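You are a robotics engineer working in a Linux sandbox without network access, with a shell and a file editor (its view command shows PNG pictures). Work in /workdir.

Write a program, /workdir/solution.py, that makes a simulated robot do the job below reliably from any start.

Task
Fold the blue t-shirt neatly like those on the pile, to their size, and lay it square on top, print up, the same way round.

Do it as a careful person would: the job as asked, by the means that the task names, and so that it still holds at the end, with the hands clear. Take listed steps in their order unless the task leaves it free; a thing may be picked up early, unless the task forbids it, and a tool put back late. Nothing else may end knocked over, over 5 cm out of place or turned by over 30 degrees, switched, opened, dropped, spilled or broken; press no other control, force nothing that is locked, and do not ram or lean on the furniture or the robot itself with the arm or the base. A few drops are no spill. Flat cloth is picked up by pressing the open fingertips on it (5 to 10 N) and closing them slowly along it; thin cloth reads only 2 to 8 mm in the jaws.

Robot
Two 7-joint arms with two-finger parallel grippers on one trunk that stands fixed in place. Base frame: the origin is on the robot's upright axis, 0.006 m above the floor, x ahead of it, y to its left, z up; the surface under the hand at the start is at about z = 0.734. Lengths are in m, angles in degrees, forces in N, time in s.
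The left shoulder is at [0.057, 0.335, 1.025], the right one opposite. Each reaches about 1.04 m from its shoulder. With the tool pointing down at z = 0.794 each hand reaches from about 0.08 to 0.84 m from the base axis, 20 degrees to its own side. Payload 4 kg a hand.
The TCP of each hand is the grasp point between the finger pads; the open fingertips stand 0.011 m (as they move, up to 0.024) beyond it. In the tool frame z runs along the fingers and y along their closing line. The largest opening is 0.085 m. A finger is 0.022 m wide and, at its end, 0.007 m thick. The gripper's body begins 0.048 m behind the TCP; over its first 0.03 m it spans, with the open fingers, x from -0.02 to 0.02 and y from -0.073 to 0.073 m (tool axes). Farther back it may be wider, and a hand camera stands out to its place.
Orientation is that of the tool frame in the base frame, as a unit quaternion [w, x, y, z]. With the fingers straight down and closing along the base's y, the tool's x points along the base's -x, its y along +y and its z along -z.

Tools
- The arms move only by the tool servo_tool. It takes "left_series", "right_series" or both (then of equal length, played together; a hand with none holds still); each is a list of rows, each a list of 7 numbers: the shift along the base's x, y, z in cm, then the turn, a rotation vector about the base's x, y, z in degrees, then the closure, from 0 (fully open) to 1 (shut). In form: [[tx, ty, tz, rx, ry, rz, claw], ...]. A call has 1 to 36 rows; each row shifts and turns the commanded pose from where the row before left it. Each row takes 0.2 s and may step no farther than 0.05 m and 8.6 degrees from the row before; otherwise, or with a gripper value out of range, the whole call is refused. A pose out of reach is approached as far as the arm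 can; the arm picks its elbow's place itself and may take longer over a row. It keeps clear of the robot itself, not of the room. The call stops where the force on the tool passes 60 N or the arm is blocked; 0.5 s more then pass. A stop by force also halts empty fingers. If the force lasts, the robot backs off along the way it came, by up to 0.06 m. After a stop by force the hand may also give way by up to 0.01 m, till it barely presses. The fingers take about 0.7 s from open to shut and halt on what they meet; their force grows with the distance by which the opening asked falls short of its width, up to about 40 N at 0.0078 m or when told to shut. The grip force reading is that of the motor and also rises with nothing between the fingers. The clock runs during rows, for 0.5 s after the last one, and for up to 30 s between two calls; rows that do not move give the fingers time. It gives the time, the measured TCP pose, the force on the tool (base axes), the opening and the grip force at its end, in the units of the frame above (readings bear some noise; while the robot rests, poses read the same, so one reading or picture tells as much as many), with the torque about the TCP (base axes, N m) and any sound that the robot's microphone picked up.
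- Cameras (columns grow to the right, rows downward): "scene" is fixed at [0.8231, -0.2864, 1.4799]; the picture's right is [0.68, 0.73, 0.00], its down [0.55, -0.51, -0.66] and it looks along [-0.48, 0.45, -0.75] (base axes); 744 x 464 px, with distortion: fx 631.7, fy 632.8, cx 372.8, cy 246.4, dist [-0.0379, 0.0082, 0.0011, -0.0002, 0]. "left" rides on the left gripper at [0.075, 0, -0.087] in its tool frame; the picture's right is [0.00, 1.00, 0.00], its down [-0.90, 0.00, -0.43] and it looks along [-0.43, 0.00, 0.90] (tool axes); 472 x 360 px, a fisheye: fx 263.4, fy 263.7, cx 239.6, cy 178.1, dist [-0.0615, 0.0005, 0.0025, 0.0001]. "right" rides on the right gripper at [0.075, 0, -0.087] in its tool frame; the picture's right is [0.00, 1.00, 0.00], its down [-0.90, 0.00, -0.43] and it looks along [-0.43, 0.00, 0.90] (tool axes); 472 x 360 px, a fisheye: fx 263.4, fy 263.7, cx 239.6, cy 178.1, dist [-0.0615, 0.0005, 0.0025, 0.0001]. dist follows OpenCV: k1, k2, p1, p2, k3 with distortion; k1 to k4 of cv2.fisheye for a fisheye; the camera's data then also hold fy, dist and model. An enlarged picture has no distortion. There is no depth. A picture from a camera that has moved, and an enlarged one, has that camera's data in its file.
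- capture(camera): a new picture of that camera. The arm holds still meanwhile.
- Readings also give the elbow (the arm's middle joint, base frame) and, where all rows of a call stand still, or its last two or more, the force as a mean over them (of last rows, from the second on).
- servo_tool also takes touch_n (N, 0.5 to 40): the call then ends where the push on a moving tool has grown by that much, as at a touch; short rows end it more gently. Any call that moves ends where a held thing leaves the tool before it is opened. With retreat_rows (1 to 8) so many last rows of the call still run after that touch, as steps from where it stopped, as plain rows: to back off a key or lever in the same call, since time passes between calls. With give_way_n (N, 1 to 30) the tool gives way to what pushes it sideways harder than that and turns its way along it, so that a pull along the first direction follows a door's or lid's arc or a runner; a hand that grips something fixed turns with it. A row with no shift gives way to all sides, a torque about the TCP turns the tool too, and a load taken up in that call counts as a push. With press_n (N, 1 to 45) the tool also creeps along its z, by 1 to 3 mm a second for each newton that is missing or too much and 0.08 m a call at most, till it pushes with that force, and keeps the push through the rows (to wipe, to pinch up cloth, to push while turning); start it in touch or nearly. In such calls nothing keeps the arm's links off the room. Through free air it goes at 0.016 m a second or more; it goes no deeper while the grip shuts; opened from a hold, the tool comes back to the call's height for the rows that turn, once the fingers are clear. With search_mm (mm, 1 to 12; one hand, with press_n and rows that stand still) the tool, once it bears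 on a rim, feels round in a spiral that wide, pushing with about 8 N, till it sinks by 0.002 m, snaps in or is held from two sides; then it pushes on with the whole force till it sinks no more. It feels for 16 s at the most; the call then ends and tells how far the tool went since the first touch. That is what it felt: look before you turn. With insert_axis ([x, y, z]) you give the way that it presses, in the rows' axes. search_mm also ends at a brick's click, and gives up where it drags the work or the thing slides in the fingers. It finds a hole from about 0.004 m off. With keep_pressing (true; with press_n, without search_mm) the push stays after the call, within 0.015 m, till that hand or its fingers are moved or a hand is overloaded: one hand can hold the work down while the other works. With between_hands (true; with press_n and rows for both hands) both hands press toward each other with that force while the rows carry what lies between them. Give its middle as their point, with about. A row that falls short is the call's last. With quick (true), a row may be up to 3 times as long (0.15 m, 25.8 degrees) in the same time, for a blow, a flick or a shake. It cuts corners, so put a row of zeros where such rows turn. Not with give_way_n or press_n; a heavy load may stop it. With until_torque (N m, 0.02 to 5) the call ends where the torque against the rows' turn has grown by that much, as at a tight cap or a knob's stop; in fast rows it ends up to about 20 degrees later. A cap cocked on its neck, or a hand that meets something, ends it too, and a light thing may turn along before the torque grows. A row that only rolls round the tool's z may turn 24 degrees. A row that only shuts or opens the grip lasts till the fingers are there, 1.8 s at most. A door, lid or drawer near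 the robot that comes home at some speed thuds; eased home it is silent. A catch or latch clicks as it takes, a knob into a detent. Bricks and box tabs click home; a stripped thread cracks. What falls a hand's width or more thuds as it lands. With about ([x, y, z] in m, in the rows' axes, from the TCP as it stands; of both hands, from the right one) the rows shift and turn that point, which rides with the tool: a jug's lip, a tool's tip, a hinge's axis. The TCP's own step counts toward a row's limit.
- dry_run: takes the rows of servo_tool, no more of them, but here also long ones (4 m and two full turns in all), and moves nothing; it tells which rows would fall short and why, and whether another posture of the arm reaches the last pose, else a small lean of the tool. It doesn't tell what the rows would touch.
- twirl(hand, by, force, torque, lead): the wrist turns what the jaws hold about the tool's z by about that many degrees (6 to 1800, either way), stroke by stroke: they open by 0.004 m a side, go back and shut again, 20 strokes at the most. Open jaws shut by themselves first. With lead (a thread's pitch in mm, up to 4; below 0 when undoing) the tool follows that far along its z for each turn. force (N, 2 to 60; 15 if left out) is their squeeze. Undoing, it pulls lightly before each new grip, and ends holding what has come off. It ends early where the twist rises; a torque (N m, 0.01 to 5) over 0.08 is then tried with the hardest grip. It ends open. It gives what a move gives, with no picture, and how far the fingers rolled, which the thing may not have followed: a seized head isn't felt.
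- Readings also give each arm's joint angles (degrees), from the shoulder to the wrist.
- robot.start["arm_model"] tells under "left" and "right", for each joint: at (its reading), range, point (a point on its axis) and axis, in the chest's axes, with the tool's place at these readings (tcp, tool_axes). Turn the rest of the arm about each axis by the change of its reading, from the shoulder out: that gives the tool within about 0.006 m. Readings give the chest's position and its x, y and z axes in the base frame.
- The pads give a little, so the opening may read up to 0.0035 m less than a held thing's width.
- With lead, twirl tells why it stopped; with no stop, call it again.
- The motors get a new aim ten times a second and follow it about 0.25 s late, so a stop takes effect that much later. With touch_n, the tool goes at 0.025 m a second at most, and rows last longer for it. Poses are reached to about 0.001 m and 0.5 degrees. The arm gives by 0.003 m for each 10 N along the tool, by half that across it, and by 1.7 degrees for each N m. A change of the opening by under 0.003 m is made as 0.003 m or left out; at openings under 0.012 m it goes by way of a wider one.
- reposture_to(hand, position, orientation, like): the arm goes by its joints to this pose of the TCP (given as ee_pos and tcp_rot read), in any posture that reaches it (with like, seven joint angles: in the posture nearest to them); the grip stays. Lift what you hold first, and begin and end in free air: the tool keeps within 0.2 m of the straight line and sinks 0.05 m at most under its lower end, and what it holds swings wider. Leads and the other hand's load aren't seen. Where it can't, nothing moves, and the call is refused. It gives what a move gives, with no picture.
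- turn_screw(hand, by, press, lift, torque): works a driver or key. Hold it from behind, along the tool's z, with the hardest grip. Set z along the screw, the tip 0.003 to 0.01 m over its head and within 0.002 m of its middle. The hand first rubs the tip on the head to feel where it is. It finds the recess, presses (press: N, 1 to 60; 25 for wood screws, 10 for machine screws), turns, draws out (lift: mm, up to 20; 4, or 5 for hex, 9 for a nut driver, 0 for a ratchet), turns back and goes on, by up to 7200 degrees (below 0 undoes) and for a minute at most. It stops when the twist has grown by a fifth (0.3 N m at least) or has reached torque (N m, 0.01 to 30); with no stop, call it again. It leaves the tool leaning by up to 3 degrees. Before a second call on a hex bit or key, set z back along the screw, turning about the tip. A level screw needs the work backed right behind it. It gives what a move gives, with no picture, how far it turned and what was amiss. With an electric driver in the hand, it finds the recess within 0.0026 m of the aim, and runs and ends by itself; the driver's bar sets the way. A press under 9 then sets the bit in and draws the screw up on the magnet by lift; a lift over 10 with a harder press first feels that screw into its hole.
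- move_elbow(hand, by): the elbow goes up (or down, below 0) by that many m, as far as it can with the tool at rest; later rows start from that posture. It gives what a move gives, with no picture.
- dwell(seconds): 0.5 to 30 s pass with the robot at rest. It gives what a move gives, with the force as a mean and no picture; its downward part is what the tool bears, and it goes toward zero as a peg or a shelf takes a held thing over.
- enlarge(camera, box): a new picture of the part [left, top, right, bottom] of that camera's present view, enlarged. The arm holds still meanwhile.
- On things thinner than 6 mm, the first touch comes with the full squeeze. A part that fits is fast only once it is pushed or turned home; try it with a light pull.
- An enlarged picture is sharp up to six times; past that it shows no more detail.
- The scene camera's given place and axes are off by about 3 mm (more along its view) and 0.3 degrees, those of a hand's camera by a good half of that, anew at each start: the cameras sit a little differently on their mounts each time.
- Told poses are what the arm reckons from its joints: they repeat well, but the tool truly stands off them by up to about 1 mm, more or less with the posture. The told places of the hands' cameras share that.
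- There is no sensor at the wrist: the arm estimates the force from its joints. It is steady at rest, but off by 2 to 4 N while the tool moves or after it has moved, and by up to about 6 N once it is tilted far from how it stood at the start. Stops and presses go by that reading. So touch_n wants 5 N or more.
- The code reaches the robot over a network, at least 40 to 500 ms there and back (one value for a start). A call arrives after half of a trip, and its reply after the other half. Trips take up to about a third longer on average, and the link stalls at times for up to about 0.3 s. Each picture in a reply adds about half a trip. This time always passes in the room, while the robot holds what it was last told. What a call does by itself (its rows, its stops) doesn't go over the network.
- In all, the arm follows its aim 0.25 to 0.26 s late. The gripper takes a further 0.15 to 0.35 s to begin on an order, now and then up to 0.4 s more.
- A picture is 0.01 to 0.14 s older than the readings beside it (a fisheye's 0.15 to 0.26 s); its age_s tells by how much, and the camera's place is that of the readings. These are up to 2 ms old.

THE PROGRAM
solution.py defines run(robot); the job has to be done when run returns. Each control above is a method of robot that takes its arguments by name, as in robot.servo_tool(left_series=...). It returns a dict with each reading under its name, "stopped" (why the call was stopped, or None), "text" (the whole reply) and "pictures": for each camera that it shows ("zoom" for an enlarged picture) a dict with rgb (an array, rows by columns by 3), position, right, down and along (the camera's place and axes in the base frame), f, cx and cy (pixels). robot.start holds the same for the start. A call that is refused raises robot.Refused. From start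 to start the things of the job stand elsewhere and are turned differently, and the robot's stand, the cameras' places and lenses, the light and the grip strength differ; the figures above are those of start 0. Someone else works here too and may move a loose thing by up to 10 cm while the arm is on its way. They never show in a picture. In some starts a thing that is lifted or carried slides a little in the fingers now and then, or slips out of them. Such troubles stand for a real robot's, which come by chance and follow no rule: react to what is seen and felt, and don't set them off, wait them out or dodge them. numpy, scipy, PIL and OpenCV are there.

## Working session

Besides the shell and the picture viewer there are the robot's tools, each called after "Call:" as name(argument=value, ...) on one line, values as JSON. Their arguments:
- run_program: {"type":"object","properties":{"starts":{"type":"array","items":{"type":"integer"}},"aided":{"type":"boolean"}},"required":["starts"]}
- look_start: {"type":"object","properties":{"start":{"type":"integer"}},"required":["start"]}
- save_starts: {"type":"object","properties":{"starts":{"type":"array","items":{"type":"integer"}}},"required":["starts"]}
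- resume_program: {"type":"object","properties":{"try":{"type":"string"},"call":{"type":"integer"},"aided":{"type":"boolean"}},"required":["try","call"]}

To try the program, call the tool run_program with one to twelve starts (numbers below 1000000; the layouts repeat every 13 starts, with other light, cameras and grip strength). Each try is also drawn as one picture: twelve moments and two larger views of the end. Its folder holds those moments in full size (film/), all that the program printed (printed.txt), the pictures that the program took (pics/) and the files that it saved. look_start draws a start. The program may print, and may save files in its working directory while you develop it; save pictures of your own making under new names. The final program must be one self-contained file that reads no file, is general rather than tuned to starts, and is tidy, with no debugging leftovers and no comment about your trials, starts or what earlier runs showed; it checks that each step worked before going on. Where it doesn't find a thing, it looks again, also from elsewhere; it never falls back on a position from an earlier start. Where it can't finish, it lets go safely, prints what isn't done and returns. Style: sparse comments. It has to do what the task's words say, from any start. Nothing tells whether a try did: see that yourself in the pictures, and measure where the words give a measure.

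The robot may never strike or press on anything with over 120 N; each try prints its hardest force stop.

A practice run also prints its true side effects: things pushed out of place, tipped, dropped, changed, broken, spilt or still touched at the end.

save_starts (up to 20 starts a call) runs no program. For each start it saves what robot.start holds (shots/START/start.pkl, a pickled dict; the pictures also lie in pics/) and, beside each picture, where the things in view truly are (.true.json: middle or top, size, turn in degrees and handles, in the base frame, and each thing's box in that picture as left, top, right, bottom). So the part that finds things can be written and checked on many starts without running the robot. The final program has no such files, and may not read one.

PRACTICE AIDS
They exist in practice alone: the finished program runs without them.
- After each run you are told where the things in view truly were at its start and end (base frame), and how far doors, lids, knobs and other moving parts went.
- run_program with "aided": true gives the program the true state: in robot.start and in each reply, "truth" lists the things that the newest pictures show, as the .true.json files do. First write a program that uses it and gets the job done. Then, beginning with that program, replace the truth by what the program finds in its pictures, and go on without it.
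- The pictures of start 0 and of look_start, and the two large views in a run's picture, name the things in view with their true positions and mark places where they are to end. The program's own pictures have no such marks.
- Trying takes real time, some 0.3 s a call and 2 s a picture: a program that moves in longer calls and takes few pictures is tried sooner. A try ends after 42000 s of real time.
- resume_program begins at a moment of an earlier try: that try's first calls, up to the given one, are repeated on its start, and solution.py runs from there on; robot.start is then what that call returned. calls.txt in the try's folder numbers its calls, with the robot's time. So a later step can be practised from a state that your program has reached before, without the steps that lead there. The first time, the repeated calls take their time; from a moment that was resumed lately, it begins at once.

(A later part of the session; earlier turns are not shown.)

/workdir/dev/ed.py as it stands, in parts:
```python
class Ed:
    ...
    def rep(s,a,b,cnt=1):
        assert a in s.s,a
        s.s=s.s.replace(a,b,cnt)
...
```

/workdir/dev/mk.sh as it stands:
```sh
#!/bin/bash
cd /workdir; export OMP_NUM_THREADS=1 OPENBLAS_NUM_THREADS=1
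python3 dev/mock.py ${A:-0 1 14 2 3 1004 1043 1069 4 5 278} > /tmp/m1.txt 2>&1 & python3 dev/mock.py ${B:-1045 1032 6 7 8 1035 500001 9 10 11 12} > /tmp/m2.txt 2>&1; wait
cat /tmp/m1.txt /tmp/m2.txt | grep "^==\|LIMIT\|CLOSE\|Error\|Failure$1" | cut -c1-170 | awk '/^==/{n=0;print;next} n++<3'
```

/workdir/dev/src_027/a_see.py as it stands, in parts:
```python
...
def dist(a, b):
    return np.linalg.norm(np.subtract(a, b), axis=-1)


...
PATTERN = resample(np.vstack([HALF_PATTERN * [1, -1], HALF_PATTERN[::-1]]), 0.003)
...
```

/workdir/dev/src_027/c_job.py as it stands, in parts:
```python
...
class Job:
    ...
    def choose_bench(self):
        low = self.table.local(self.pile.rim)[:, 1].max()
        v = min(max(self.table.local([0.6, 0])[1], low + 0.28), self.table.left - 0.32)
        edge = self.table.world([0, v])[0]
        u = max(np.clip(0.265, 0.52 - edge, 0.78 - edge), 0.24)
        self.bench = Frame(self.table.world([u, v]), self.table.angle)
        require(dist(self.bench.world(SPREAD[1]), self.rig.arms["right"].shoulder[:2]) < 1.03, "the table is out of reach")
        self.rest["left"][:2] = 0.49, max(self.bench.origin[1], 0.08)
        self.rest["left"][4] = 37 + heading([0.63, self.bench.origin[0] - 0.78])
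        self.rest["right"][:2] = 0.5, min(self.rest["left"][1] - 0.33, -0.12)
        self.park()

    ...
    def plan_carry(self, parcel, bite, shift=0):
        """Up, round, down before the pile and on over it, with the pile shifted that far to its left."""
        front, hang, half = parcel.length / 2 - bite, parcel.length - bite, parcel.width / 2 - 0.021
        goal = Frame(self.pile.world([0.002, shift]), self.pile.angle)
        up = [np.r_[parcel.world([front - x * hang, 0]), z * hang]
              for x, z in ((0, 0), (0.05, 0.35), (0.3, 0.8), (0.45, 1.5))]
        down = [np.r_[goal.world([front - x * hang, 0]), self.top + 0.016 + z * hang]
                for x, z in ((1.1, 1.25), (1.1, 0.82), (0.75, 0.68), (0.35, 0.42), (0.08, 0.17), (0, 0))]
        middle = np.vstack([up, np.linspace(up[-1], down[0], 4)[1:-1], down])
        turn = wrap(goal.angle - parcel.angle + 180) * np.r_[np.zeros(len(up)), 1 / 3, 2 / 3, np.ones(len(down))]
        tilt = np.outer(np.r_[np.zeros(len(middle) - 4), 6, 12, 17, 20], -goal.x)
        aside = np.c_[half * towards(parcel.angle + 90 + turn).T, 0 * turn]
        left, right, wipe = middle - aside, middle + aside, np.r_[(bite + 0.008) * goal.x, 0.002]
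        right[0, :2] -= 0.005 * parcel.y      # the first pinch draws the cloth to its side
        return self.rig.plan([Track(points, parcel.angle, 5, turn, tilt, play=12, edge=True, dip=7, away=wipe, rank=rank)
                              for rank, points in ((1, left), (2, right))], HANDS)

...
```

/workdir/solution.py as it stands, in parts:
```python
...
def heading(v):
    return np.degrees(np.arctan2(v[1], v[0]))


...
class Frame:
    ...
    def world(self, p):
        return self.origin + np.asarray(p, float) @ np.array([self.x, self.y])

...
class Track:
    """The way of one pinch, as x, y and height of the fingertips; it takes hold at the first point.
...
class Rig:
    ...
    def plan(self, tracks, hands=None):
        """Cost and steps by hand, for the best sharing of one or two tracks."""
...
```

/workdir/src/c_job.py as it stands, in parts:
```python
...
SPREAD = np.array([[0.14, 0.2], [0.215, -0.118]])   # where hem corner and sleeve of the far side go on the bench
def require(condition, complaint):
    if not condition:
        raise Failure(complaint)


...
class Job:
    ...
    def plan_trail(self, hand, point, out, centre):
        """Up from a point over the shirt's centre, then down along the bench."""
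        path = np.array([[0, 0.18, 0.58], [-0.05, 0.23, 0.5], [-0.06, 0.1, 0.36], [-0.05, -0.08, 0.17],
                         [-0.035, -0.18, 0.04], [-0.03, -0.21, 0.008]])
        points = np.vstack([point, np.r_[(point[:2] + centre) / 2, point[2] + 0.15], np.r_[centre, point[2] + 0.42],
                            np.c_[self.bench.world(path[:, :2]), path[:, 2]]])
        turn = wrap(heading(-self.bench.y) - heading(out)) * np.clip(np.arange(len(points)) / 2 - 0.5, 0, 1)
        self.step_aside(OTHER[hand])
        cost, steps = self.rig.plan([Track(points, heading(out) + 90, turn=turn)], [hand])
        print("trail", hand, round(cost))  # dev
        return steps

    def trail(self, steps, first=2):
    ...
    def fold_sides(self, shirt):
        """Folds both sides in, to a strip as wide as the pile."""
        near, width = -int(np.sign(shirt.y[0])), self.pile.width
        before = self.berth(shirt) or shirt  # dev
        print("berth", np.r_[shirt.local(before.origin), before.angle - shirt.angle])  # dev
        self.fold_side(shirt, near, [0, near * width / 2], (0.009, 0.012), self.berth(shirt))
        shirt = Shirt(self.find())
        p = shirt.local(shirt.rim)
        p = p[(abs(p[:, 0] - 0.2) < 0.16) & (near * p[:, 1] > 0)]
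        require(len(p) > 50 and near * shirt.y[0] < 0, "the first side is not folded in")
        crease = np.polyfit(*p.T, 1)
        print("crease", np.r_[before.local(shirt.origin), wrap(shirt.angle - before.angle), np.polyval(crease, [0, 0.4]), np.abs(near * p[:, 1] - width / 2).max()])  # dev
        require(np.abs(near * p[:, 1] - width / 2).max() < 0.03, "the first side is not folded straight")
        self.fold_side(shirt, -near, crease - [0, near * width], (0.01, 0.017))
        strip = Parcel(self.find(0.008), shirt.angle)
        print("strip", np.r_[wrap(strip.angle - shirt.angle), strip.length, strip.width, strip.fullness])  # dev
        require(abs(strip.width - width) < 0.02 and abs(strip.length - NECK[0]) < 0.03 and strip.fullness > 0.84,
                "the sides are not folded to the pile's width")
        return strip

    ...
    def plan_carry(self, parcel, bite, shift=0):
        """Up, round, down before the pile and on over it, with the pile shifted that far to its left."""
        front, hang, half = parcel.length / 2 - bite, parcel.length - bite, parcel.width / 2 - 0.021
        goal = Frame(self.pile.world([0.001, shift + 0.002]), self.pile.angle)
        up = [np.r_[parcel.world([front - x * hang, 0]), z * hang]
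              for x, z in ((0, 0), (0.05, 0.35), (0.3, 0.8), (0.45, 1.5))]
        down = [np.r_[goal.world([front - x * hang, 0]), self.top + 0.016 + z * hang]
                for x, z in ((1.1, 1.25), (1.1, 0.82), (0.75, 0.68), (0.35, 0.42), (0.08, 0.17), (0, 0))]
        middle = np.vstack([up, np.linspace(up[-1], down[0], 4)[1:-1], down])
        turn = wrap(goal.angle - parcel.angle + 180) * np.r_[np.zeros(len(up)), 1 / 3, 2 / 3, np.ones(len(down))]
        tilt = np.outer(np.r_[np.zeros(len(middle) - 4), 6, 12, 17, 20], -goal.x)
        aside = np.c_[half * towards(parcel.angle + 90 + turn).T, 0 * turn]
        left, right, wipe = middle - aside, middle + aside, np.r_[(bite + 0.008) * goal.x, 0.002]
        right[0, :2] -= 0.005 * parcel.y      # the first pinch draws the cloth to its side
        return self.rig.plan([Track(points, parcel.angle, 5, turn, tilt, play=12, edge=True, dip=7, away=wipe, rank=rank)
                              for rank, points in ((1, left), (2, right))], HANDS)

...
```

View /workdir/v/m.png

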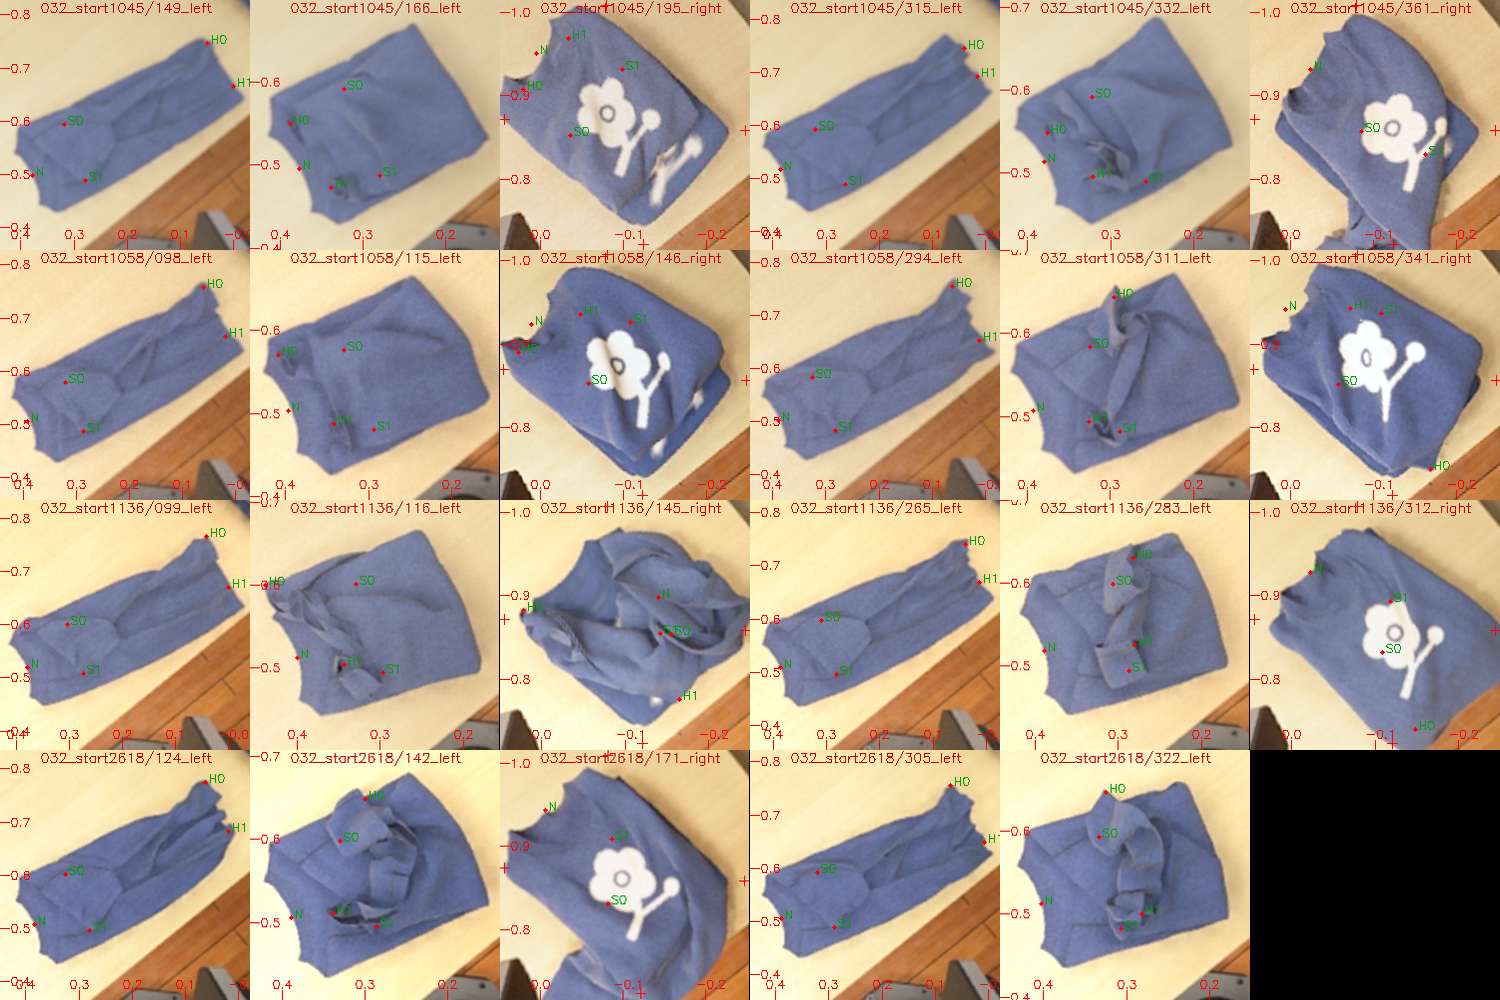

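```bash
cd /workdir && cat > dev/dist.py <<'EOF'
import glob,re,numpy as np
for d in sorted(glob.glob('/workdir/runs/0[123]*')):
    n=d.split('/')[-1]
    if n<'021': continue
    try: L=open(d+'/log.txt').read().splitlines()
    except: continue
    out='';
    for l in L:
        if l.startswith('strip ['): out+='\n'+n+' S '+' '.join(re.findall(r'-?\d+\.?\d*',l)[-4:])
        elif l.startswith('parcel ['): out+=' P '+' '.join(re.findall(r'-?\d+\.?\d*',l)[-3:])
        elif l.startswith('stack '): out+=' c'+l.split()[1]
        elif l.startswith('laid ['): out+=' L '+' '.join(re.findall(r'-?\d+\.?\d*',l)[:3])
        elif l.startswith('FAILED') and out: out+=' F:'+l[7:40]
    if out and n.split('start')[1] not in ('356','1045','1058','1136','2618','2631','2722','1069'): print(out.strip())
EOF
python3 dev/dist.py; ls runs | grep -E '^0(2[5-9]|3)' | tr '\n' ' '; cat dev/un.py
```

```text
025_start1004 S 0.068 0.443 0.189 0.952 P 0.236 0.193 0.924 c18 L 0.01 0.965 0.
025_start1032 S -0.734 0.438 0.189 0.928 P 0.236 0.192 0.919 c139 L 0.009 0.958 0.
025_start1071 S -0.745 0.441 0.185 0.943 P 0.239 0.189 0.913 c47 L 0.012 0.963 -1.
025_start444 S -0.499 0.44 0.188 0.948 P 0.237 0.193 0.915 c23 L 0.011 0.945 0.
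025_start452 S -0.899 0.439 0.186 0.942 P 0.229 0.186 0.913 c55 L 0.02 0.882 6. F:stopped in row 3 (right hand): th
025_start454 S -0.165 0.439 0.186 0.932 P 0.236 0.193 0.915 c38 L 0.014 0.965 1. F:the shirt is not square on the pi
025_start465 S 0.839 0.447 0.192 0.934 P 0.239 0.195 0.915 c51 L 0.012 0.945 3.
025_start478 S -2.283 0.437 0.185 0.927 P 0.246 0.188 0.914 c58 L 0.016 0.96 2. F:the shirt is not square on the pi F:stopped in row 2 (right hand): th
025_start500001 S -0.468 0.446 0.182 0.94 P 0.237 0.192 0.896 c12 L 0.024 0.951 6. F:the shirt is not square on the pi
026_start1056 S 0.46 0.443 0.186 0.943 P 0.238 0.191 0.917 c12 L 0.016 0.946 0.
026_start307 S -0.224 0.445 0.186 0.951 P 0.245 0.192 0.906 c13 L 0.016 0.961 0.
026_start446 S -0.659 0.44 0.187 0.937 P 0.233 0.195 0.915 c20 L 0.016 0.936 -5.
026_start448 S -0.385 0.442 0.188 0.94 P 0.242 0.19 0.912 c28 L 0.011 0.963 -1.
026_start449 S -0.332 0.439 0.185 0.946 P 0.24 0.194 0.91 c25 L 0.01 0.951 -2.
026_start451 S -0.075 0.447 0.182 0.936 P 0.245 0.191 0.896 c18 L 0.012 0.914 3. F:the shirt is not square on the pi
026_start453 S 1.106 0.44 0.183 0.936 P 0.241 0.185 0.921 c74 L 0.011 0.954 -3.
026_start455 S -1.09 0.441 0.18 0.946 P 0.238 0.183 0.912 c19 L 0.007 0.944 -2.
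026_start467 S 0.785 0.441 0.187 0.94 P 0.242 0.187 0.903 c42 L 0.011 0.953 -2.
026_start491 S 0.722 0.44 0.19 0.931 P 0.237 0.189 0.914 c58 L 0.014 0.958 -3.
026_start504 S 0.002 0.437 0.189 0.944 P 0.237 0.192 0.917 c57 L 0.017 0.951 -5.
032_start2605 S -0.742 0.436 0.181 0.954 P 0.241 0.186 0.905 c35 L 0.01 0.944 -5.
032_start2683 S -1.266 0.437 0.183 0.944 P 0.252 0.185 0.91 c143 L 0.014 0.956 -2.
025_start1004 025_start1032 025_start1043 025_start1045 025_start1069 025_start1071 025_start444 025_start452 025_start454 025_start465 025_start478 025_start500001 026_start1056 026_start1069 026_start307 026_start446 026_start448 026_start449 026_start451 026_start453 026_start455 026_start467 026_start491 026_start504 027_start508 027_start509 027_start510 027_start511 027_start512 027_start513 027_start514 027_start515 027_start516 027_start517 027_start518 027_start519 031_start1045 031_start1058 031_start1069 031_start1136 031_start2603 031_start2605 031_start2608 031_start2618 031_start2683 031_start356 032_start1045 032_start1058 032_start1069 032_start1136 032_start2605 032_start2618 032_start2683 032_start356 # un.py RUN [size]: lays of a run without the hook, against the pile's true outline (seen outline if it was slid)
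import sys,glob,json,os; sys.path.insert(0,'/workdir/dev')
import numpy as np, cv2
from sol import *
import cam; from mont import mont
mm=lambda a:str((1000*np.array(a)).round().astype(int).tolist()).replace(' ','')
P={int(l.split()[0]):np.array(l.split()[1:],float) for l in open('dev/piles.txt')}
def load(f):
    p={k:(np.array(v) if isinstance(v,list) else v) for k,v in json.load(open(f[:-4]+'.json')).items()}
    p['rgb']=cv2.imread(f)[...,::-1].copy(); return p
def parcel(p,z,roughly=None):
    xy=p['position'][:2]
    return Parcel(min(View(p,z).garments(np.ones(SHAPE,bool)),key=lambda g:dist(places(g).mean(0),xy)),roughly)
h=int(sys.argv[2]) if len(sys.argv)>2 else 320; ims=[]
for d in sorted(glob.glob('runs/%s_*'%sys.argv[1])):
    n=int(d.split('start')[1]); T=P[n]; top=T[2]+0.008
    fs=sorted(glob.glob(d+'/pics/*_right.png'))[1:]; ps=[load(f) for f in fs]
    for i in range(2,len(ps)):
        if not(ps[i-1]['position'][2]<top+0.35 and abs(ps[i]['position'][2]-ps[i-2]['position'][2]-0.024)<0.008): continue
        pile=parcel(ps[i-2],top-0.012); laid=parcel(ps[i],top+0.012,pile.angle)
        F=Frame(T[:2],T[3]+90); slid=dist(F.origin,pile.origin)>0.05
        if slid: F=Frame(pile.world([0.003,0]),pile.angle)
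        q=F.local(parcel(ps[i],top+0.02,pile.angle).rim); fit,angle,shift=pile.compare(laid)
        print(n,fs[i][-13:-10],'beyond true edges back,right,front,left',mm(np.r_[-q.min(0),q.max(0)]-[0.1145,0.0945]*2),'size',mm([laid.length-pile.length,laid.width-pile.width]),
              'inspect',mm((np.abs(pile.local(laid.rim))-[pile.length/2,pile.width/2]).max()),round(float(fit),3),angle,mm(shift),'slid'*int(slid),'pile err',mm(F.local(pile.origin)))
        c=F.origin; r=0.32/h; im=cam.ortho(ps[i],top+0.02,c[0]-0.16,c[0]+0.16,c[1]-0.16,c[1]+0.16,r)
        b=(im[...,2].astype(int)-im[...,0]>8); im=np.clip(255*(im/255.)**(np.log(150/255)/np.log(np.median(im[...,2][b])/255)),0,255).astype(np.uint8)
        cv2.polylines(im,[((c+0.16-F.world(np.array([[1,1],[-1,1],[-1,-1],[1,-1]])*[0.1145,0.0945]))[:,::-1]/r).astype(np.int32)],True,(255,0,0))
        cv2.putText(im,f'{n} {fs[i][-13:-10]}',(3,14),0,0.5,(200,0,0)); ims.append(im[:h,:h])
mont(ims,'/workdir/v/m.png',int(os.environ.get('C',5)),h)
```

```bash
cd /workdir && cat src/a_see.py; cat build.sh
```

```text
"""Spread a crumpled t-shirt, fold it like those on the pile and lay it on top."""
import collections
import itertools

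import cv2
import numpy as np
from scipy import ndimage, optimize
from scipy.spatial import cKDTree
from scipy.spatial.transform import Rotation

HANDS = ("left", "right")
OTHER = {"left": "right", "right": "left"}
SIDE = {"left": 1.0, "right": -1.0}

CELL = 0.002                          # top views: rows run along x, columns along y
ORIGIN = np.array([0.1, -1.0])
SHAPE = (560, 1000)


class Failure(Exception):
    pass


def unit(v):
    return v / (np.linalg.norm(v, axis=-1, keepdims=True) + 1e-12)


def heading(v):
    return np.degrees(np.arctan2(v[1], v[0]))


def towards(degrees):
    return np.array([np.cos(np.radians(degrees)), np.sin(np.radians(degrees))])


def left_of(v):
    return np.stack([-v[..., 1], v[..., 0]], -1)


def wrap(degrees):
    return (degrees + 180) % 360 - 180


def dist(a, b):
    return np.linalg.norm(np.subtract(a, b), axis=-1)


def over(value, limit):
    return np.maximum(value - limit, 0)


def minimise(residuals, guess, step, rounds=40):
    """Least squares for a function that takes a batch of guesses."""
    best = np.array(guess, float)
    dampings = np.array([1e-4, 1e-2, 0.1, 1, 10, 100])
    for _ in range(rounds):
        r = residuals(np.vstack([best, best + np.diag(np.broadcast_to(step, best.shape))]))
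        slopes, before = r[1:] - r[0], (r[0] ** 2).sum()
        normal = slopes @ slopes.T
        scale = np.diag(np.diag(normal) + 1e-12)
        tries = np.array([best - step * np.linalg.solve(normal + d * scale, slopes @ r[0]) for d in dampings])
        costs = (residuals(tries) ** 2).sum(1)
        if costs.min() > 0.999 * before:
            return before, best
        best = tries[costs.argmin()]
    return costs.min(), best


class Frame:
    """A place and a heading on the table."""

    def __init__(self, origin, angle):
        self.origin, self.angle = np.array(origin, float), float(angle)
        self.x = towards(angle)
        self.y = left_of(self.x)

    def world(self, p):
        return self.origin + np.asarray(p, float) @ np.array([self.x, self.y])

    def local(self, p):
        return (np.asarray(p, float) - self.origin) @ np.array([self.x, self.y]).T


# ---------------------------------------------------------------- seeing

def project(pic, points):
    d = points - pic["position"]
    x, y, z = d @ pic["right"], d @ pic["down"], d @ pic["along"]
    r = np.hypot(x, y) + 1e-12
    angle = np.arctan2(r, z)
    k = pic.get("dist", np.zeros(5))
    if pic.get("model") == "fisheye":
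        radius = angle * np.polyval([k[3], k[2], k[1], k[0], 1], angle ** 2)
    else:
        t = np.tan(np.minimum(angle, 1.1))
        radius = t * np.polyval([k[4], k[1], k[0], 1], t ** 2)
    u = pic["f"] * x * radius / r + pic["cx"]
    v = pic.get("fy", pic["f"]) * y * radius / r + pic["cy"]
    return u.astype(np.float32), v.astype(np.float32), angle


def cells(points):
    index = np.round((np.asarray(points) - ORIGIN) / CELL).astype(int)
    return tuple(np.moveaxis(np.clip(index, 0, np.array(SHAPE) - 1), -1, 0))


def places(mask):
    return np.argwhere(mask) * CELL + ORIGIN


def area(mask):
    return mask.sum() * CELL ** 2


def grow(mask, by):
    if by < 0:
        return ~grow(~mask, -by)
    return cv2.distanceTransform((~mask).astype(np.uint8), cv2.DIST_L2, 5) <= by / CELL


def fill(polygon):
    mask = np.zeros(SHAPE, np.uint8)
    corners = np.round((np.asarray(polygon) - ORIGIN)[:, ::-1] / CELL * 16).astype(np.int32)
    return cv2.fillPoly(mask, [corners], 1, shift=4) > 0


def blobs(mask, least):
    labels, count = ndimage.label(mask)
    sizes = np.bincount(labels.ravel())[1:] * CELL ** 2
    return [labels == i + 1 for i in np.argsort(-sizes) if sizes[i] >= least]


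def resample(loop, step):
    loop = np.vstack([loop, loop[:1]])
    s = np.r_[0, np.cumsum(dist(loop[1:], loop[:-1]))]
    t = np.linspace(0, s[-1], max(int(s[-1] / step), 8), endpoint=False)
    return np.stack([np.interp(t, s, loop[:, i]) for i in range(2)], 1)


def outline(mask, step=0.003):
    """The rim of a blob, anticlockwise in even steps."""
    loops, _ = cv2.findContours(mask.astype(np.uint8), cv2.RETR_EXTERNAL, cv2.CHAIN_APPROX_NONE)
    loop = max(loops, key=len)[:, 0, ::-1] * CELL + ORIGIN
    if cv2.contourArea(loop.astype(np.float32), True) < 0:
        loop = loop[::-1]
    loop = resample(ndimage.gaussian_filter1d(loop, 1.0, axis=0, mode="wrap"), step)
    return loop + normals(loop) * CELL / 2


def normals(loop, span=2):
    return -left_of(unit(np.roll(loop, -span, 0) - np.roll(loop, span, 0)))


def sharpness(rim, span=8):
    ahead, behind = unit(np.roll(rim, -span, 0) - rim), unit(rim - np.roll(rim, span, 0))
    return np.degrees(np.arctan2((left_of(behind) * ahead).sum(1), (behind * ahead).sum(1)))


class View:
    """A picture redrawn as the plane at height z, seen from above."""

    def __init__(self, pic, z):
        self.pic, self.z = pic, z
        grid = np.moveaxis(np.indices(SHAPE), 0, -1) * CELL + ORIGIN
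        u, v, angle = project(pic, np.dstack([grid, np.full(SHAPE, z)]))
        rows, columns = pic["rgb"].shape[:2]
        self.seen = (angle < 1.02) & (u > 1) & (v > 1) & (u < columns - 2) & (v < rows - 2)
        self.rgb = cv2.remap(pic["rgb"].astype(np.float32), u, v, cv2.INTER_LINEAR)
        red, green, blue = np.moveaxis(cv2.GaussianBlur(self.rgb, (0, 0), 0.7), -1, 0)
        self.blue = self.seen & (blue - red > 0.06 * (blue + red) + 2) & (blue > 1.08 * green)
        self.red = red

    def garments(self, within):
        """Blue patches, cut off halfway up their blurred edges."""
        core = ndimage.binary_opening(self.blue & within, iterations=2)
        window = np.ones((9, 9), np.uint8)
        low, high = cv2.erode(self.red, window), cv2.dilate(self.red, window)
        dark = (self.red < 0.45 * low + 0.55 * high) | (high < 1.5 * low)
        mask = ndimage.binary_opening(core | (grow(core, 0.006) & dark))
        return blobs(mask, 0.004)

    def smooth_region(self):
        light = np.log(cv2.GaussianBlur(self.rgb[..., 1], (0, 0), 1.5) + 10)
        smooth = self.seen & (np.hypot(*np.gradient(light)) < 0.012) & ~self.blue
        around = grow(self.blue & ndimage.binary_erosion(self.blue, iterations=10), 0.08)
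        found = blobs(grow(smooth, -0.012), 0.05)
        return grow(max(found, key=lambda b: (b & around).sum()), 0.02) if found else None


class Table(Frame):
    """Its origin is on the near edge, straight ahead of the robot."""

    def __init__(self, views):
        regions = [r for r in (v.smooth_region() for v in views) if r is not None]
        if not regions:
            raise Failure("the table was not found")
        points = places(np.any(regions, 0)).astype(np.float32)
        angles = wrap(cv2.minAreaRect(points)[2] + 90 * np.arange(4))
        angle = max(angles, key=lambda a: (points @ towards(a)).min())
        low, high = np.percentile(Frame([0, 0], angle).local(points), [0.1, 99.9], axis=0)
        super().__init__(towards(angle) * low[0], angle)
        self.depth, self.right, self.left = high[0] - low[0], low[1], high[1]
        self.mask = fill(self.world([[0, self.right], [self.depth, self.right],
                                     [self.depth, self.left], [0, self.left]]))


def print_of(mask):
    """The light print on a folded shirt; it may run up to the edge."""
    hull = fill(cv2.convexHull(places(mask).astype(np.float32))[:, 0])
    inner, light = grow(hull, -0.04), grow(hull, -0.002) & ~mask
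    return np.any([np.zeros(SHAPE, bool)] + [b for b in blobs(light, 0.0002) if (b & inner).any()], 0)


class Parcel(Frame):
    """The rectangle of a folded shirt; x points to the collar, away from the print or roughly as told."""

    def __init__(self, mask, roughly=None):
        self.motif = print_of(mask)
        self.mask = ndimage.binary_fill_holes(mask | self.motif)
        self.rim = outline(self.mask)
        centre, size, angle = cv2.minAreaRect(self.rim.astype(np.float32))
        frame = Frame(centre, angle + (90 if size[1] > size[0] else 0))
        if roughly is not None:
            frame = Frame(centre, roughly)
        elif self.motif.any() and frame.local(places(self.motif).mean(0))[0] > 0:
            frame = Frame(centre, frame.angle + 180)
        p = frame.local(self.rim)
        middle = np.abs(p[:, 0]) < 0.35 * max(size)
        sides = [np.polyfit(*p[middle & (s * normals(p)[:, 1] > 0)].T, 1) for s in (1, -1)]
        slope, offset = np.mean(sides, 0)
        frame = Frame(frame.world([0, offset]), frame.angle + np.degrees(np.arctan(slope)))
        p = frame.local(self.rim)
        super().__init__(frame.world([(p[:, 0].min() + p[:, 0].max()) / 2, 0]), wrap(frame.angle))
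        self.length, self.width = np.ptp(p[:, 0]), sides[0][1] - sides[1][1]
        self.fullness = area(self.mask) / (size[0] * size[1])

    def compare(self, other):
        """How well the other's print matches this one, and by what angle and shift it is off."""
        def patch(motif, angle, half):
            grid = CELL * (np.moveaxis(np.indices((2 * half + 1,) * 2), 0, -1) - half)
            return motif[cells(Frame(places(self.motif).mean(0), self.angle + angle).world(grid))].astype(np.float32)

        angles = np.arange(-20, 21)
        fits = np.array([cv2.matchTemplate(patch(other.motif, a, 65), patch(self.motif, 0, 40), cv2.TM_CCORR_NORMED)
                         for a in angles])
        best, *shift = np.unravel_index(fits.argmax(), fits.shape)
        return fits.max(), angles[best], CELL * (np.array(shift) - 25)


# A flat t-shirt: x runs from the hem to the collar.
HEM, ARMPIT, CUFF, SLEEVE, NECK = np.array([[0, 0.158], [0.253, 0.162], [0.245, 0.2], [0.333, 0.246], [0.43, 0.053]])
HALF_PATTERN = np.array([HEM, ARMPIT, CUFF, SLEEVE, [0.38, 0.16], [0.402, 0.1], NECK, [0.419, 0.02]])
PATTERN = resample(np.vstack([HALF_PATTERN * [1, -1], HALF_PATTERN[::-1]]), 0.003)


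class Shirt(Frame):
    """The pattern, placed where it explains most of a blob's rim."""

    def __init__(self, mask):
        self.mask = ndimage.binary_fill_holes(mask)
        self.print_up = bool(blobs(self.mask & ~mask, 0.0002))
        self.rim, self.centre = outline(mask), places(mask).mean(0)
        self.outward, self.sharpness = normals(self.rim, 4), sharpness(self.rim)
        self.tree = cKDTree(np.c_[PATTERN, 0.02 * normals(PATTERN, 4)])
        guesses = sorted((self.vote(angle) for angle in range(0, 360, 6)), key=self.merit)[-12:]
        best = max((self.refine(guess) for guess in guesses), key=self.merit)
        super().__init__(best.origin, wrap(best.angle))
        self.gaps = cKDTree(self.rim).query(self.world(PATTERN))[0]
        self.openness = area(self.mask) / cv2.contourArea(PATTERN.astype(np.float32))

    def vote(self, angle):
        turned = Frame([0, 0], angle).world(PATTERN)
        i, j = np.nonzero(self.outward[::2] @ normals(turned, 4)[::2].T > 0.97)
        origins = self.rim[::2][i] - turned[::2][j]
        edges = np.linspace(-0.6, 0.6, 121)
        votes = np.histogram2d(*(origins - self.centre).T, edges)[0]
        peak = np.unravel_index(ndimage.gaussian_filter(votes, 1.2).argmax(), votes.shape)
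        return Frame(self.centre + edges[list(peak)] + 0.005, angle)

    def match(self, frame):
        return self.tree.query(np.c_[frame.local(self.rim), 0.02 * Frame([0, 0], frame.angle).local(self.outward)])

    def merit(self, frame):
        beyond = ~grow(fill(frame.world(PATTERN)), 0.025)[cells(self.rim)]
        return np.mean(np.exp(-(self.match(frame)[0] / 0.016) ** 2) - beyond)

    def refine(self, frame):
        for scale in np.geomspace(0.025, 0.01, 8):
            gaps, index = self.match(frame)
            p, n, weight = frame.local(self.rim), normals(PATTERN, 4)[index], 1 / (1 + (gaps / scale) ** 2)
            terms = np.c_[n, (left_of(p) * n).sum(1)] * weight[:, None]
            step = np.linalg.lstsq(terms, ((p - PATTERN[index]) * n).sum(1) * weight, rcond=None)[0]
            frame = Frame(frame.world(step[:2]), frame.angle + np.degrees(step[2]))
        return frame

    def corner(self, landmark, side, within):
        """Where the rim stands for a corner of the pattern, and whether it shows a corner there."""
        away = dist(self.rim, self.world(landmark * [1, side]))
        i = np.argmax(np.where(away < within, self.sharpness - 500 * away, -np.inf))
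        clear = away[i] < within and self.sharpness[i] > 45
        return self.rim[i if clear else away.argmin()], clear

    def corners(self, side):
        """Hem corner and sleeve tip of a side."""
        return self.corner(HEM, side, 0.04 if self.openness < 0.78 else 0.09), self.corner(SLEEVE, side, 0.07)

    def clear_sides(self):
        """The sides that show both corners, the nearer first."""
        sides = [s for s in (1, -1) if self.openness > 0.47 and all(clear for _, clear in self.corners(s))]
        return sorted(sides, key=lambda s: s * self.y[0])

    def grips(self, side):
        """Where to pinch a side, in the shirt's frame."""
        return self.local([xy for xy, _ in self.corners(side)]) + [[0.018, -side * 0.026], [-0.006, -side * 0.026]]
#!/bin/bash
# build.sh [experiment file]: joins src/*.py (and an experiment) into solution.py
cd /workdir; python3 - "$@" <<'PY'
import sys,glob
parts=[open(f).read().strip('\n') for f in sorted(glob.glob('src/[a-z]_*.py'))]
s='\n\n\n'.join(parts)+'\n'; open('dev/sol.py','w').write(s)
if len(sys.argv)>1:
    s+='\n\n'+open('dev/common.py').read()+open(sys.argv[1]).read()+'''

def run(robot):
    import sys,traceback; sys.path.insert(0,'/workdir/dev')
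    from hook import Logged
    robot=Logged(robot); job=robot.job=Job(robot)
    try: experiment(job,robot.num,robot)
    except Exception as e:
        traceback.print_exc(file=sys.stdout); print(repr(e)[:200],file=robot.out)
'''
if len(sys.argv)==1: s=''.join(l for l in s.splitlines(True) if not l.rstrip().endswith('# dev'))
compile(s,'solution.py','exec'); open('solution.py','w').write(s)
PY
```

```bash
cd /workdir && for s in 2603 2605 2608 2683; do echo == $s; grep -v '^#' runs/031_start$s/log.txt | tail -12 | cut -c1-220; done; echo; for s in 2605 2683; do echo == $s; grep -v '^#' runs/032_start$s/log.txt | sed -n '/^berth/,$p' | cut -c1-220; done; cat dev/mk2.sh; ls dev | tr '\n' ' '
```

```text
== 2603
Traceback (most recent call last):
  File "solution.py", line 1222, in run
    try: experiment(job,robot.num,robot)
         ~~~~~~~~~~^^^^^^^^^^^^^^^^^^^^^
  File "solution.py", line 1209, in experiment
    V.update(PLAN.get(n,{}))
    ^
NameError: name 'V' is not defined
== 2605
Traceback (most recent call last):
  File "solution.py", line 1222, in run
    try: experiment(job,robot.num,robot)
         ~~~~~~~~~~^^^^^^^^^^^^^^^^^^^^^
  File "solution.py", line 1209, in experiment
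    V.update(PLAN.get(n,{}))
    ^
NameError: name 'V' is not defined
== 2608
Traceback (most recent call last):
  File "solution.py", line 1222, in run
    try: experiment(job,robot.num,robot)
         ~~~~~~~~~~^^^^^^^^^^^^^^^^^^^^^
  File "solution.py", line 1209, in experiment
    V.update(PLAN.get(n,{}))
    ^
NameError: name 'V' is not defined
== 2683
Traceback (most recent call last):
  File "solution.py", line 1222, in run
    try: experiment(job,robot.num,robot)
         ~~~~~~~~~~^^^^^^^^^^^^^^^^^^^^^
  File "solution.py", line 1209, in experiment
    V.update(PLAN.get(n,{}))
    ^
NameError: name 'V' is not defined

== 2605
berth [ 0.023 -0.152  4.579]
work 3
pinch 0 l off 1.4 lean 0 w 3.5 g 8 r off 2.5 lean 2 w 2.7 g 7
crease [-0.006 -0.003  2.725 -0.094 -0.1    0.009]
work 11
pinch 0 l off 2.0 lean -0 w 4.0 g 7 r off 1.9 lean 26 w 2.7 g 8
strip [-0.742  0.436  0.181  0.954]
work 25
pinch 0 r off 0.4 lean 6 w 4.0 g 25
pinch 0 l off -0.4 lean 0 w 3.2 g 25
parcel [-0.001 -0.002] 1.0 [0.241 0.186 0.905]
pile [ 0.038  0.572 -0.388  3.042  0.227  0.184  0.913]
stack 35 0.078
 left 175(2,4) 175(2,7) 178(13,-3) 176(8,-6) 176(6,-7) 177(7,-7) 147(7,-4) 118(11,-3) 89(21,-10) 90(22,-5) 89(23,-7) 89(25,-10) 88(27,-12) 88(28,-11) 85(38,-16) 84(42,-17)
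  right 178(-0,6) 178(-0,6) 178(-0,7) 178(-3,9) 178(-3,10) 178(-2,11) 150(-2,7) 122(-2,3) 94(-3,1) 94(-1,1) 94(-6,0) 94(-10,-0) 94(-13,-0) 94(-13,-0) 94(-8,-1) 94(-2,-1)
pinch 0 l off -2.4 lean 1 w 8.8 g 25
pinch 0 r off -0.7 lean -0 w 8.8 g 25
sag right 0.092 -0.0112
laid [ 0.01   0.944 -5.     0.002 -0.014]
== 2683
berth [ 0.035 -0.081  6.895]
work 1
pinch 0 l off 1.8 lean 0 w 3.7 g 4 r off 2.3 lean -0 w 1.9 g 20
crease [-0.006  0.001  2.479 -0.093 -0.106  0.014]
work 3
pinch 0 l off 2.1 lean -4 w 2.8 g 20 r off 2.4 lean -0 w 2.8 g 9
strip [-1.266  0.437  0.183  0.944]
work 6
pinch 0 r off -0.3 lean -0 w 3.1 g 6
pinch 0 l off -0.5 lean -0 w 3.7 g 19
parcel [-0.003  0.003] 0.7 [0.252 0.185 0.91 ]
pile [ 0.038  0.397 -0.621  3.038  0.228  0.185  0.918]
stack 143 0.078
 left 168(3,5) 168(4,6) 166(15,1) 168(11,-2) 169(9,-7) 169(6,-12) 141(3,-13) 115(2,-19) 83(9,-44) 83(8,-41) 80(16,-40) 75(26,-39) 73(30,-40) 72(31,-41) 68(33,-47) 64(43,-47)
  right 176(-0,4) 176(-0,5) 176(0,7) 176(-3,3) 176(-3,-0) 176(-6,-4) 149(-7,-4) 121(-9,3) 94(9,7) 95(20,4) 94(11,2) 94(-1,1) 94(-10,-0) 94(-15,-0) 94(-15,-1) 94(-15,-1)
pinch 0 l off -3.2 lean 2 w 7.1 g 14
pinch 0 r off -1.6 lean -0 w 9.3 g 20
sag right 0.106 0.0023
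laid [ 0.014  0.956 -2.     0.018 -0.008]
#!/bin/bash
/workdir/dev/mk.sh; grep -h "^==\|^trail\|^stack\|^fetch\|^slide\|^spread\|^work" /tmp/m1.txt /tmp/m2.txt | awk '/^==/{print " L" $2; next} /^trail/{printf "%s %s; ",$1,$3; next} {printf "%s %s; ",$1,$2}'
__pycache__ bench.py bot.py cam.py common.py dist.py e1.py e2.py e3.py e4.py e5.py e6.py e7.py e8.py e9.py ed.py end.py fakepic.py ff.py fin.py grips.py hook.py kin.py lay.py masks.pkl mk.sh mk2.sh mock.py mont.py old_b_move.py piles.txt seq.py side.py sol.py solution_027.py src_010 src_012 src_013 src_014 src_016 src_017 src_018 src_020 src_026 src_027 st2.py stands.pkl stands.py t1.py t10.py t11.py t12.py t13.py t14.py t2.py t3.py t4.py t5.py t6.py t7.py t8.py t9.py top.py un.py 
```

```bash
cd /workdir && cp -r src dev/src_032 && cp dev/src_027/*.py src/ && PYTHONPATH=dev python3 - <<'EOF'
from ed import Ed
with Ed('c_job.py') as e:
    e.rep("self.pile.world([0.002, shift])", "self.pile.world([0.001, shift + 0.002])")
    e.rep("strip.fullness > 0.84", "strip.fullness > 0.89")
    e.rep('''        cost, steps = self.rig.plan([Track(points, heading(out) + 90, turn=turn)], [hand])
        print("trail", hand, round(cost))  # dev
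        return steps
''', '''        return self.rig.plan([Track(points, heading(out) + 90, turn=turn)], [hand])[1]
''')
EOF
./build.sh && diff solution.py dev/solution_027.py; python3 -m pyflakes solution.py 2>&1 | head; grep -n "print(\|open(\|import \|# dev" solution.py; awk 'length>122' solution.py | wc -l; wc -l solution.py
python3 - <<'EOF'
import ast,re
s=open('/workdir/solution.py').read(); t=ast.parse(s)
for n in ast.walk(t):
    if isinstance(n,(ast.FunctionDef,ast.ClassDef)) and len(re.findall(r'\b'+n.name+r'\b',s))<2: print('unused',n.name)
    if isinstance(n,ast.FunctionDef):
        st={x.id for x in ast.walk(n) if isinstance(x,ast.Name) and isinstance(x.ctx,ast.Store)}|{a.arg for a in n.args.args}
        ld={x.id for x in ast.walk(n) if isinstance(x,ast.Name) and isinstance(x.ctx,ast.Load)}
        if st-ld-{'_','self'}: print(n.name,st-ld-{'_','self'})
for a in set(re.findall(r'self\.(\w+)',s)):
    if len(re.findall(r'\.'+a+r'\b',s))<2 and 'def '+a not in s: print('attr',a)
EOF
```

```text
841c841,842
<         return self.rig.plan([Track(points, heading(out) + 90, turn=turn)], [hand])[1]
---
>         cost, steps = self.rig.plan([Track(points, heading(out) + 90, turn=turn)], [hand])
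>         return steps
973c974
<         require(abs(strip.width - width) < 0.02 and abs(strip.length - NECK[0]) < 0.03 and strip.fullness > 0.89,
---
>         require(abs(strip.width - width) < 0.02 and abs(strip.length - NECK[0]) < 0.03 and strip.fullness > 0.84,
1002c1003
<         goal = Frame(self.pile.world([0.001, shift + 0.002]), self.pile.angle)
---
>         goal = Frame(self.pile.world([0.002, shift]), self.pile.angle)
python3.13: No module named pyflakes
2:import collections
3:import itertools
5:import cv2
6:import numpy as np
7:from scipy import ndimage, optimize
8:from scipy.spatial import cKDTree
9:from scipy.spatial.transform import Rotation
1144:        print(f"Not done: the shirt does not lie neatly folded on the pile ({reason}).")
1146:        print(f"Not done: the pile is not back in its place ({reason}).")
1
1146 solution.py
blobs {'count'}
attr gaps
```

```bash
cd /workdir && grep -n "optimize\|\.gaps\|self\.depth\|\.depth" solution.py; awk 'length>120{print FILENAME": "FNR": "$0}' solution.py; PYTHONPATH=dev python3 - <<'EOF'
from ed import Ed
with Ed('a_see.py') as e:
    e.rep("from scipy import ndimage, optimize","from scipy import ndimage")
    e.rep("labels, count = ndimage.label(mask)","labels, _ = ndimage.label(mask)")
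    e.rep("        self.gaps = cKDTree(self.rim).query(self.world(PATTERN))[0]\n","")
with Ed('c_job.py') as e:
    e.rep('''        require(dist(self.bench.world(SPREAD[1]), self.rig.arms["right"].shoulder[:2]) < 1.03, "the table is out of reach")
''','''        reach = dist(self.bench.world(SPREAD[1]), self.rig.arms["right"].shoulder[:2])
        require(reach < 1.03, "the table is out of reach")
''')
EOF
cat dev/mk.sh; ./build.sh dev/e6.py && timeout 560 dev/mk2.sh; grep -c Traceback /tmp/m1.txt /tmp/m2.txt; ./build.sh; grep -n "optimize\|\.gaps\|hook" solution.py
```

```text
7:from scipy import ndimage, optimize
202:        self.depth, self.right, self.left = high[0] - low[0], low[1], high[1]
203:        self.mask = fill(self.world([[0, self.right], [self.depth, self.right],
204:                                     [self.depth, self.left], [0, self.left]]))
268:        self.gaps = cKDTree(self.rim).query(self.world(PATTERN))[0]
solution.py: 500:                           strain, over(dist(lean, 0), most) / 3, over(np.abs(yaw - arm.easy_yaw(track.points)), 135) / 5]
solution.py: 790:         require(dist(self.bench.world(SPREAD[1]), self.rig.arms["right"].shoulder[:2]) < 1.03, "the table is out of reach")
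solution.py: 906:         ends = sorted(np.unravel_index((spans + bonus + bonus[:, None]).argmax(), spans.shape), key=lambda i: -rim[i, 1])
solution.py: 1013:         return self.rig.plan([Track(points, parcel.angle, 5, turn, tilt, play=12, edge=True, dip=7, away=wipe, rank=rank)
solution.py: 1019:         start, end, clear = pile.world(np.outer([-0.045 * way, shift, shift - 0.04 * way] - way * pile.width / 2, [0, 1]))
solution.py: 1082:         require(overhang < 0.02 and abs(angle) < 7 and np.abs(shift).max() < 0.022, "the shirt is not square on the pile")
#!/bin/bash
cd /workdir; export OMP_NUM_THREADS=1 OPENBLAS_NUM_THREADS=1
python3 dev/mock.py ${A:-0 1 14 2 3 1004 1043 1069 4 5 278} > /tmp/m1.txt 2>&1 & python3 dev/mock.py ${B:-1045 1032 6 7 8 1035 500001 9 10 11 12} > /tmp/m2.txt 2>&1; wait
cat /tmp/m1.txt /tmp/m2.txt | grep "^==\|LIMIT\|CLOSE\|Error\|Failure$1" | cut -c1-170 | awk '/^==/{n=0;print;next} n++<3'
== 0 [0.63 0.23] 257 wall -0.37 fake_run/survey/locate_pile/parcel_at/step_aside/travel0 -0.53 0.018 8
== 1 [0.52 0.  ] 256 wall -0.38 fake_run/survey/locate_pile/parcel_at/look/travel1 -0.59 0.019 8
== 14 [ 0.67 -0.  ] 258 wall -0.39 fake_run/fold_in_half/fold/release/part1 -0.6 0.02 8
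== 2 [0.59 0.01] 258 wall -0.39 fake_run/fold_in_half/fold/release/part1 -0.54 0.019 10
== 3 [0.62 0.11] 255 wall -0.37 fake_run/survey/locate_pile/parcel_at/step_aside/travel0 -0.59 0.02 7
== 1004 [0.52 0.02] 255 wall -0.39 fake_run/fold_in_half/fold/release/part1 -0.68 0.02 8
== 1043 [0.52 0.12] 252 wall -0.39 fake_run/take_back/pinch/travel11 -0.58 0.02 8
  LIMIT fake_run/spread_by_side/spread/release right 5 [12. 98. -7. -1.  7. 17. 81.] [ 1.05 -0.12  0.8 ]
  LIMIT fake_run/spread_by_side/spread/release/part right 0 [ 13. 103. -17. -18.   6.  27.  93.] [ 1.05 -0.13  0.83]
  LIMIT fake_run/spread_by_side/spread/park/travel right 0 [ 15. 107. -19. -47.   2.  53.  92.] [ 1.   -0.16  0.93]
== 1069 [0.84 0.03] 261 wall -0.39 fake_run/take_back/trail/park/travel8 -0.67 0.02 9
== 4 [0.58 0.13] 256 wall -0.43 fake_run/take_back/trail/follow2 -0.54 0.016 7
== 5 [0.58 0.  ] 257 wall -0.4 fake_run/stack/release/part2 -0.62 0.019 8
== 278 [ 0.73 -0.01] 257 wall -0.42 fake_run/take_back/trail/follow2 -0.58 0.02 7
  CLOSE fake_run/stack/pinch 2 0.01 (6, 7)
  CLOSE fake_run/stack/pinch/seize/close_on 1 0.002 (6, 5)
  CLOSE fake_run/stack/pinch/seize/close_on 2 0.01 (6, 3)
== 1045 [0.71 0.27] 232 wall -0.37 fake_run/survey/locate_pile/parcel_at/step_aside/travel0 -0.37 -0.09 7
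== 1032 [0.58 0.  ] 261 wall -0.51 fake_run/stack/release/part2 -0.81 0.017 9
== 6 [0.61 0.01] 260 wall -0.38 fake_run/fold_sides/fold_side/fold/park/travel7 -0.67 0.018 7
== 7 [0.72 0.13] 258 wall -0.43 fake_run/take_back/trail/follow3 -0.59 0.017 7
== 8 [0.66 0.05] 258 wall -0.37 fake_run/survey/locate_pile/parcel_at/step_aside/travel0 -0.64 0.019 8
== 1035 [0.66 0.05] 258 wall -0.37 fake_run/survey/locate_pile/parcel_at/step_aside/travel0 -0.64 0.019 8
== 500001 [0.52 0.16] 254 wall -0.38 fake_run/take_back/pinch/travel11 -0.54 0.02 7
== 9 [0.6  0.17] 256 wall -0.37 fake_run/survey/locate_pile/parcel_at/step_aside/travel0 -0.5 0.018 8
== 10 [0.63 0.  ] 302 wall -0.53 fake_run/stack/fetch_pile/slide_pile/travel5 -0.89 0.02 8
== 11 [ 0.61 -0.  ] 259 wall -0.39 fake_run/stack/release/part2 -0.68 0.02 7
== 12 [0.62 0.08] 259 wall -0.38 fake_run/fold_in_half/fold/release/part2 -0.63 0.018 8
spread 24; spread 84; work 4; work 10; work 72; stack 17;  L0
spread 47; spread 172; work 2; work 2; work 6; stack 24;  L1
spread 23; spread 68; work 2; work 4; work 7; stack 57;  L14
spread 22; spread 92; work 1; work 2; work 6; stack 25;  L2
spread 17; spread 64; work 2; work 3; work 28; stack 18;  L3
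spread 33; spread 137; work 2; work 3; work 6; stack 21;  L1004
spread 22; spread 109; work 2; work 4; work 43; stack 13;  L1043
spread 50; spread 280; work 13; work 39; work 224; stack 245;  L1069
spread 17; spread 78; work 2; work 4; work 38; stack 23;  L4
spread 24; spread 101; work 1; work 3; work 7; stack 28;  L5
spread 27; spread 60; work 3; work 8; work 21; stack 35;  L278
spread 116; spread 1653; work 14; work 52; work 10; stack 572;  L1045
spread 24; spread 103; work 1; work 2; work 7; stack 129;  L1032
spread 22; spread 88; work 2; work 2; work 6; stack 29;  L6
spread 26; spread 64; work 5; work 12; work 69; stack 25;  L7
spread 22; spread 68; work 2; work 4; work 8; stack 42;  L8
spread 22; spread 69; work 2; work 4; work 10; stack 42;  L1035
spread 27; spread 126; work 3; work 6; work 54; stack 14;  L500001
spread 28; spread 105; work 3; work 8; work 24; stack 22;  L9
spread 23; spread 86; work 2; work 2; work 5; slide 2; stack 69; slide 0;  L10
spread 21; spread 83; work 1; work 3; work 8; stack 65;  L11
spread 25; spread 88; work 2; work 4; work 4; stack 37;  L12
/tmp/m1.txt:0
/tmp/m2.txt:0
```

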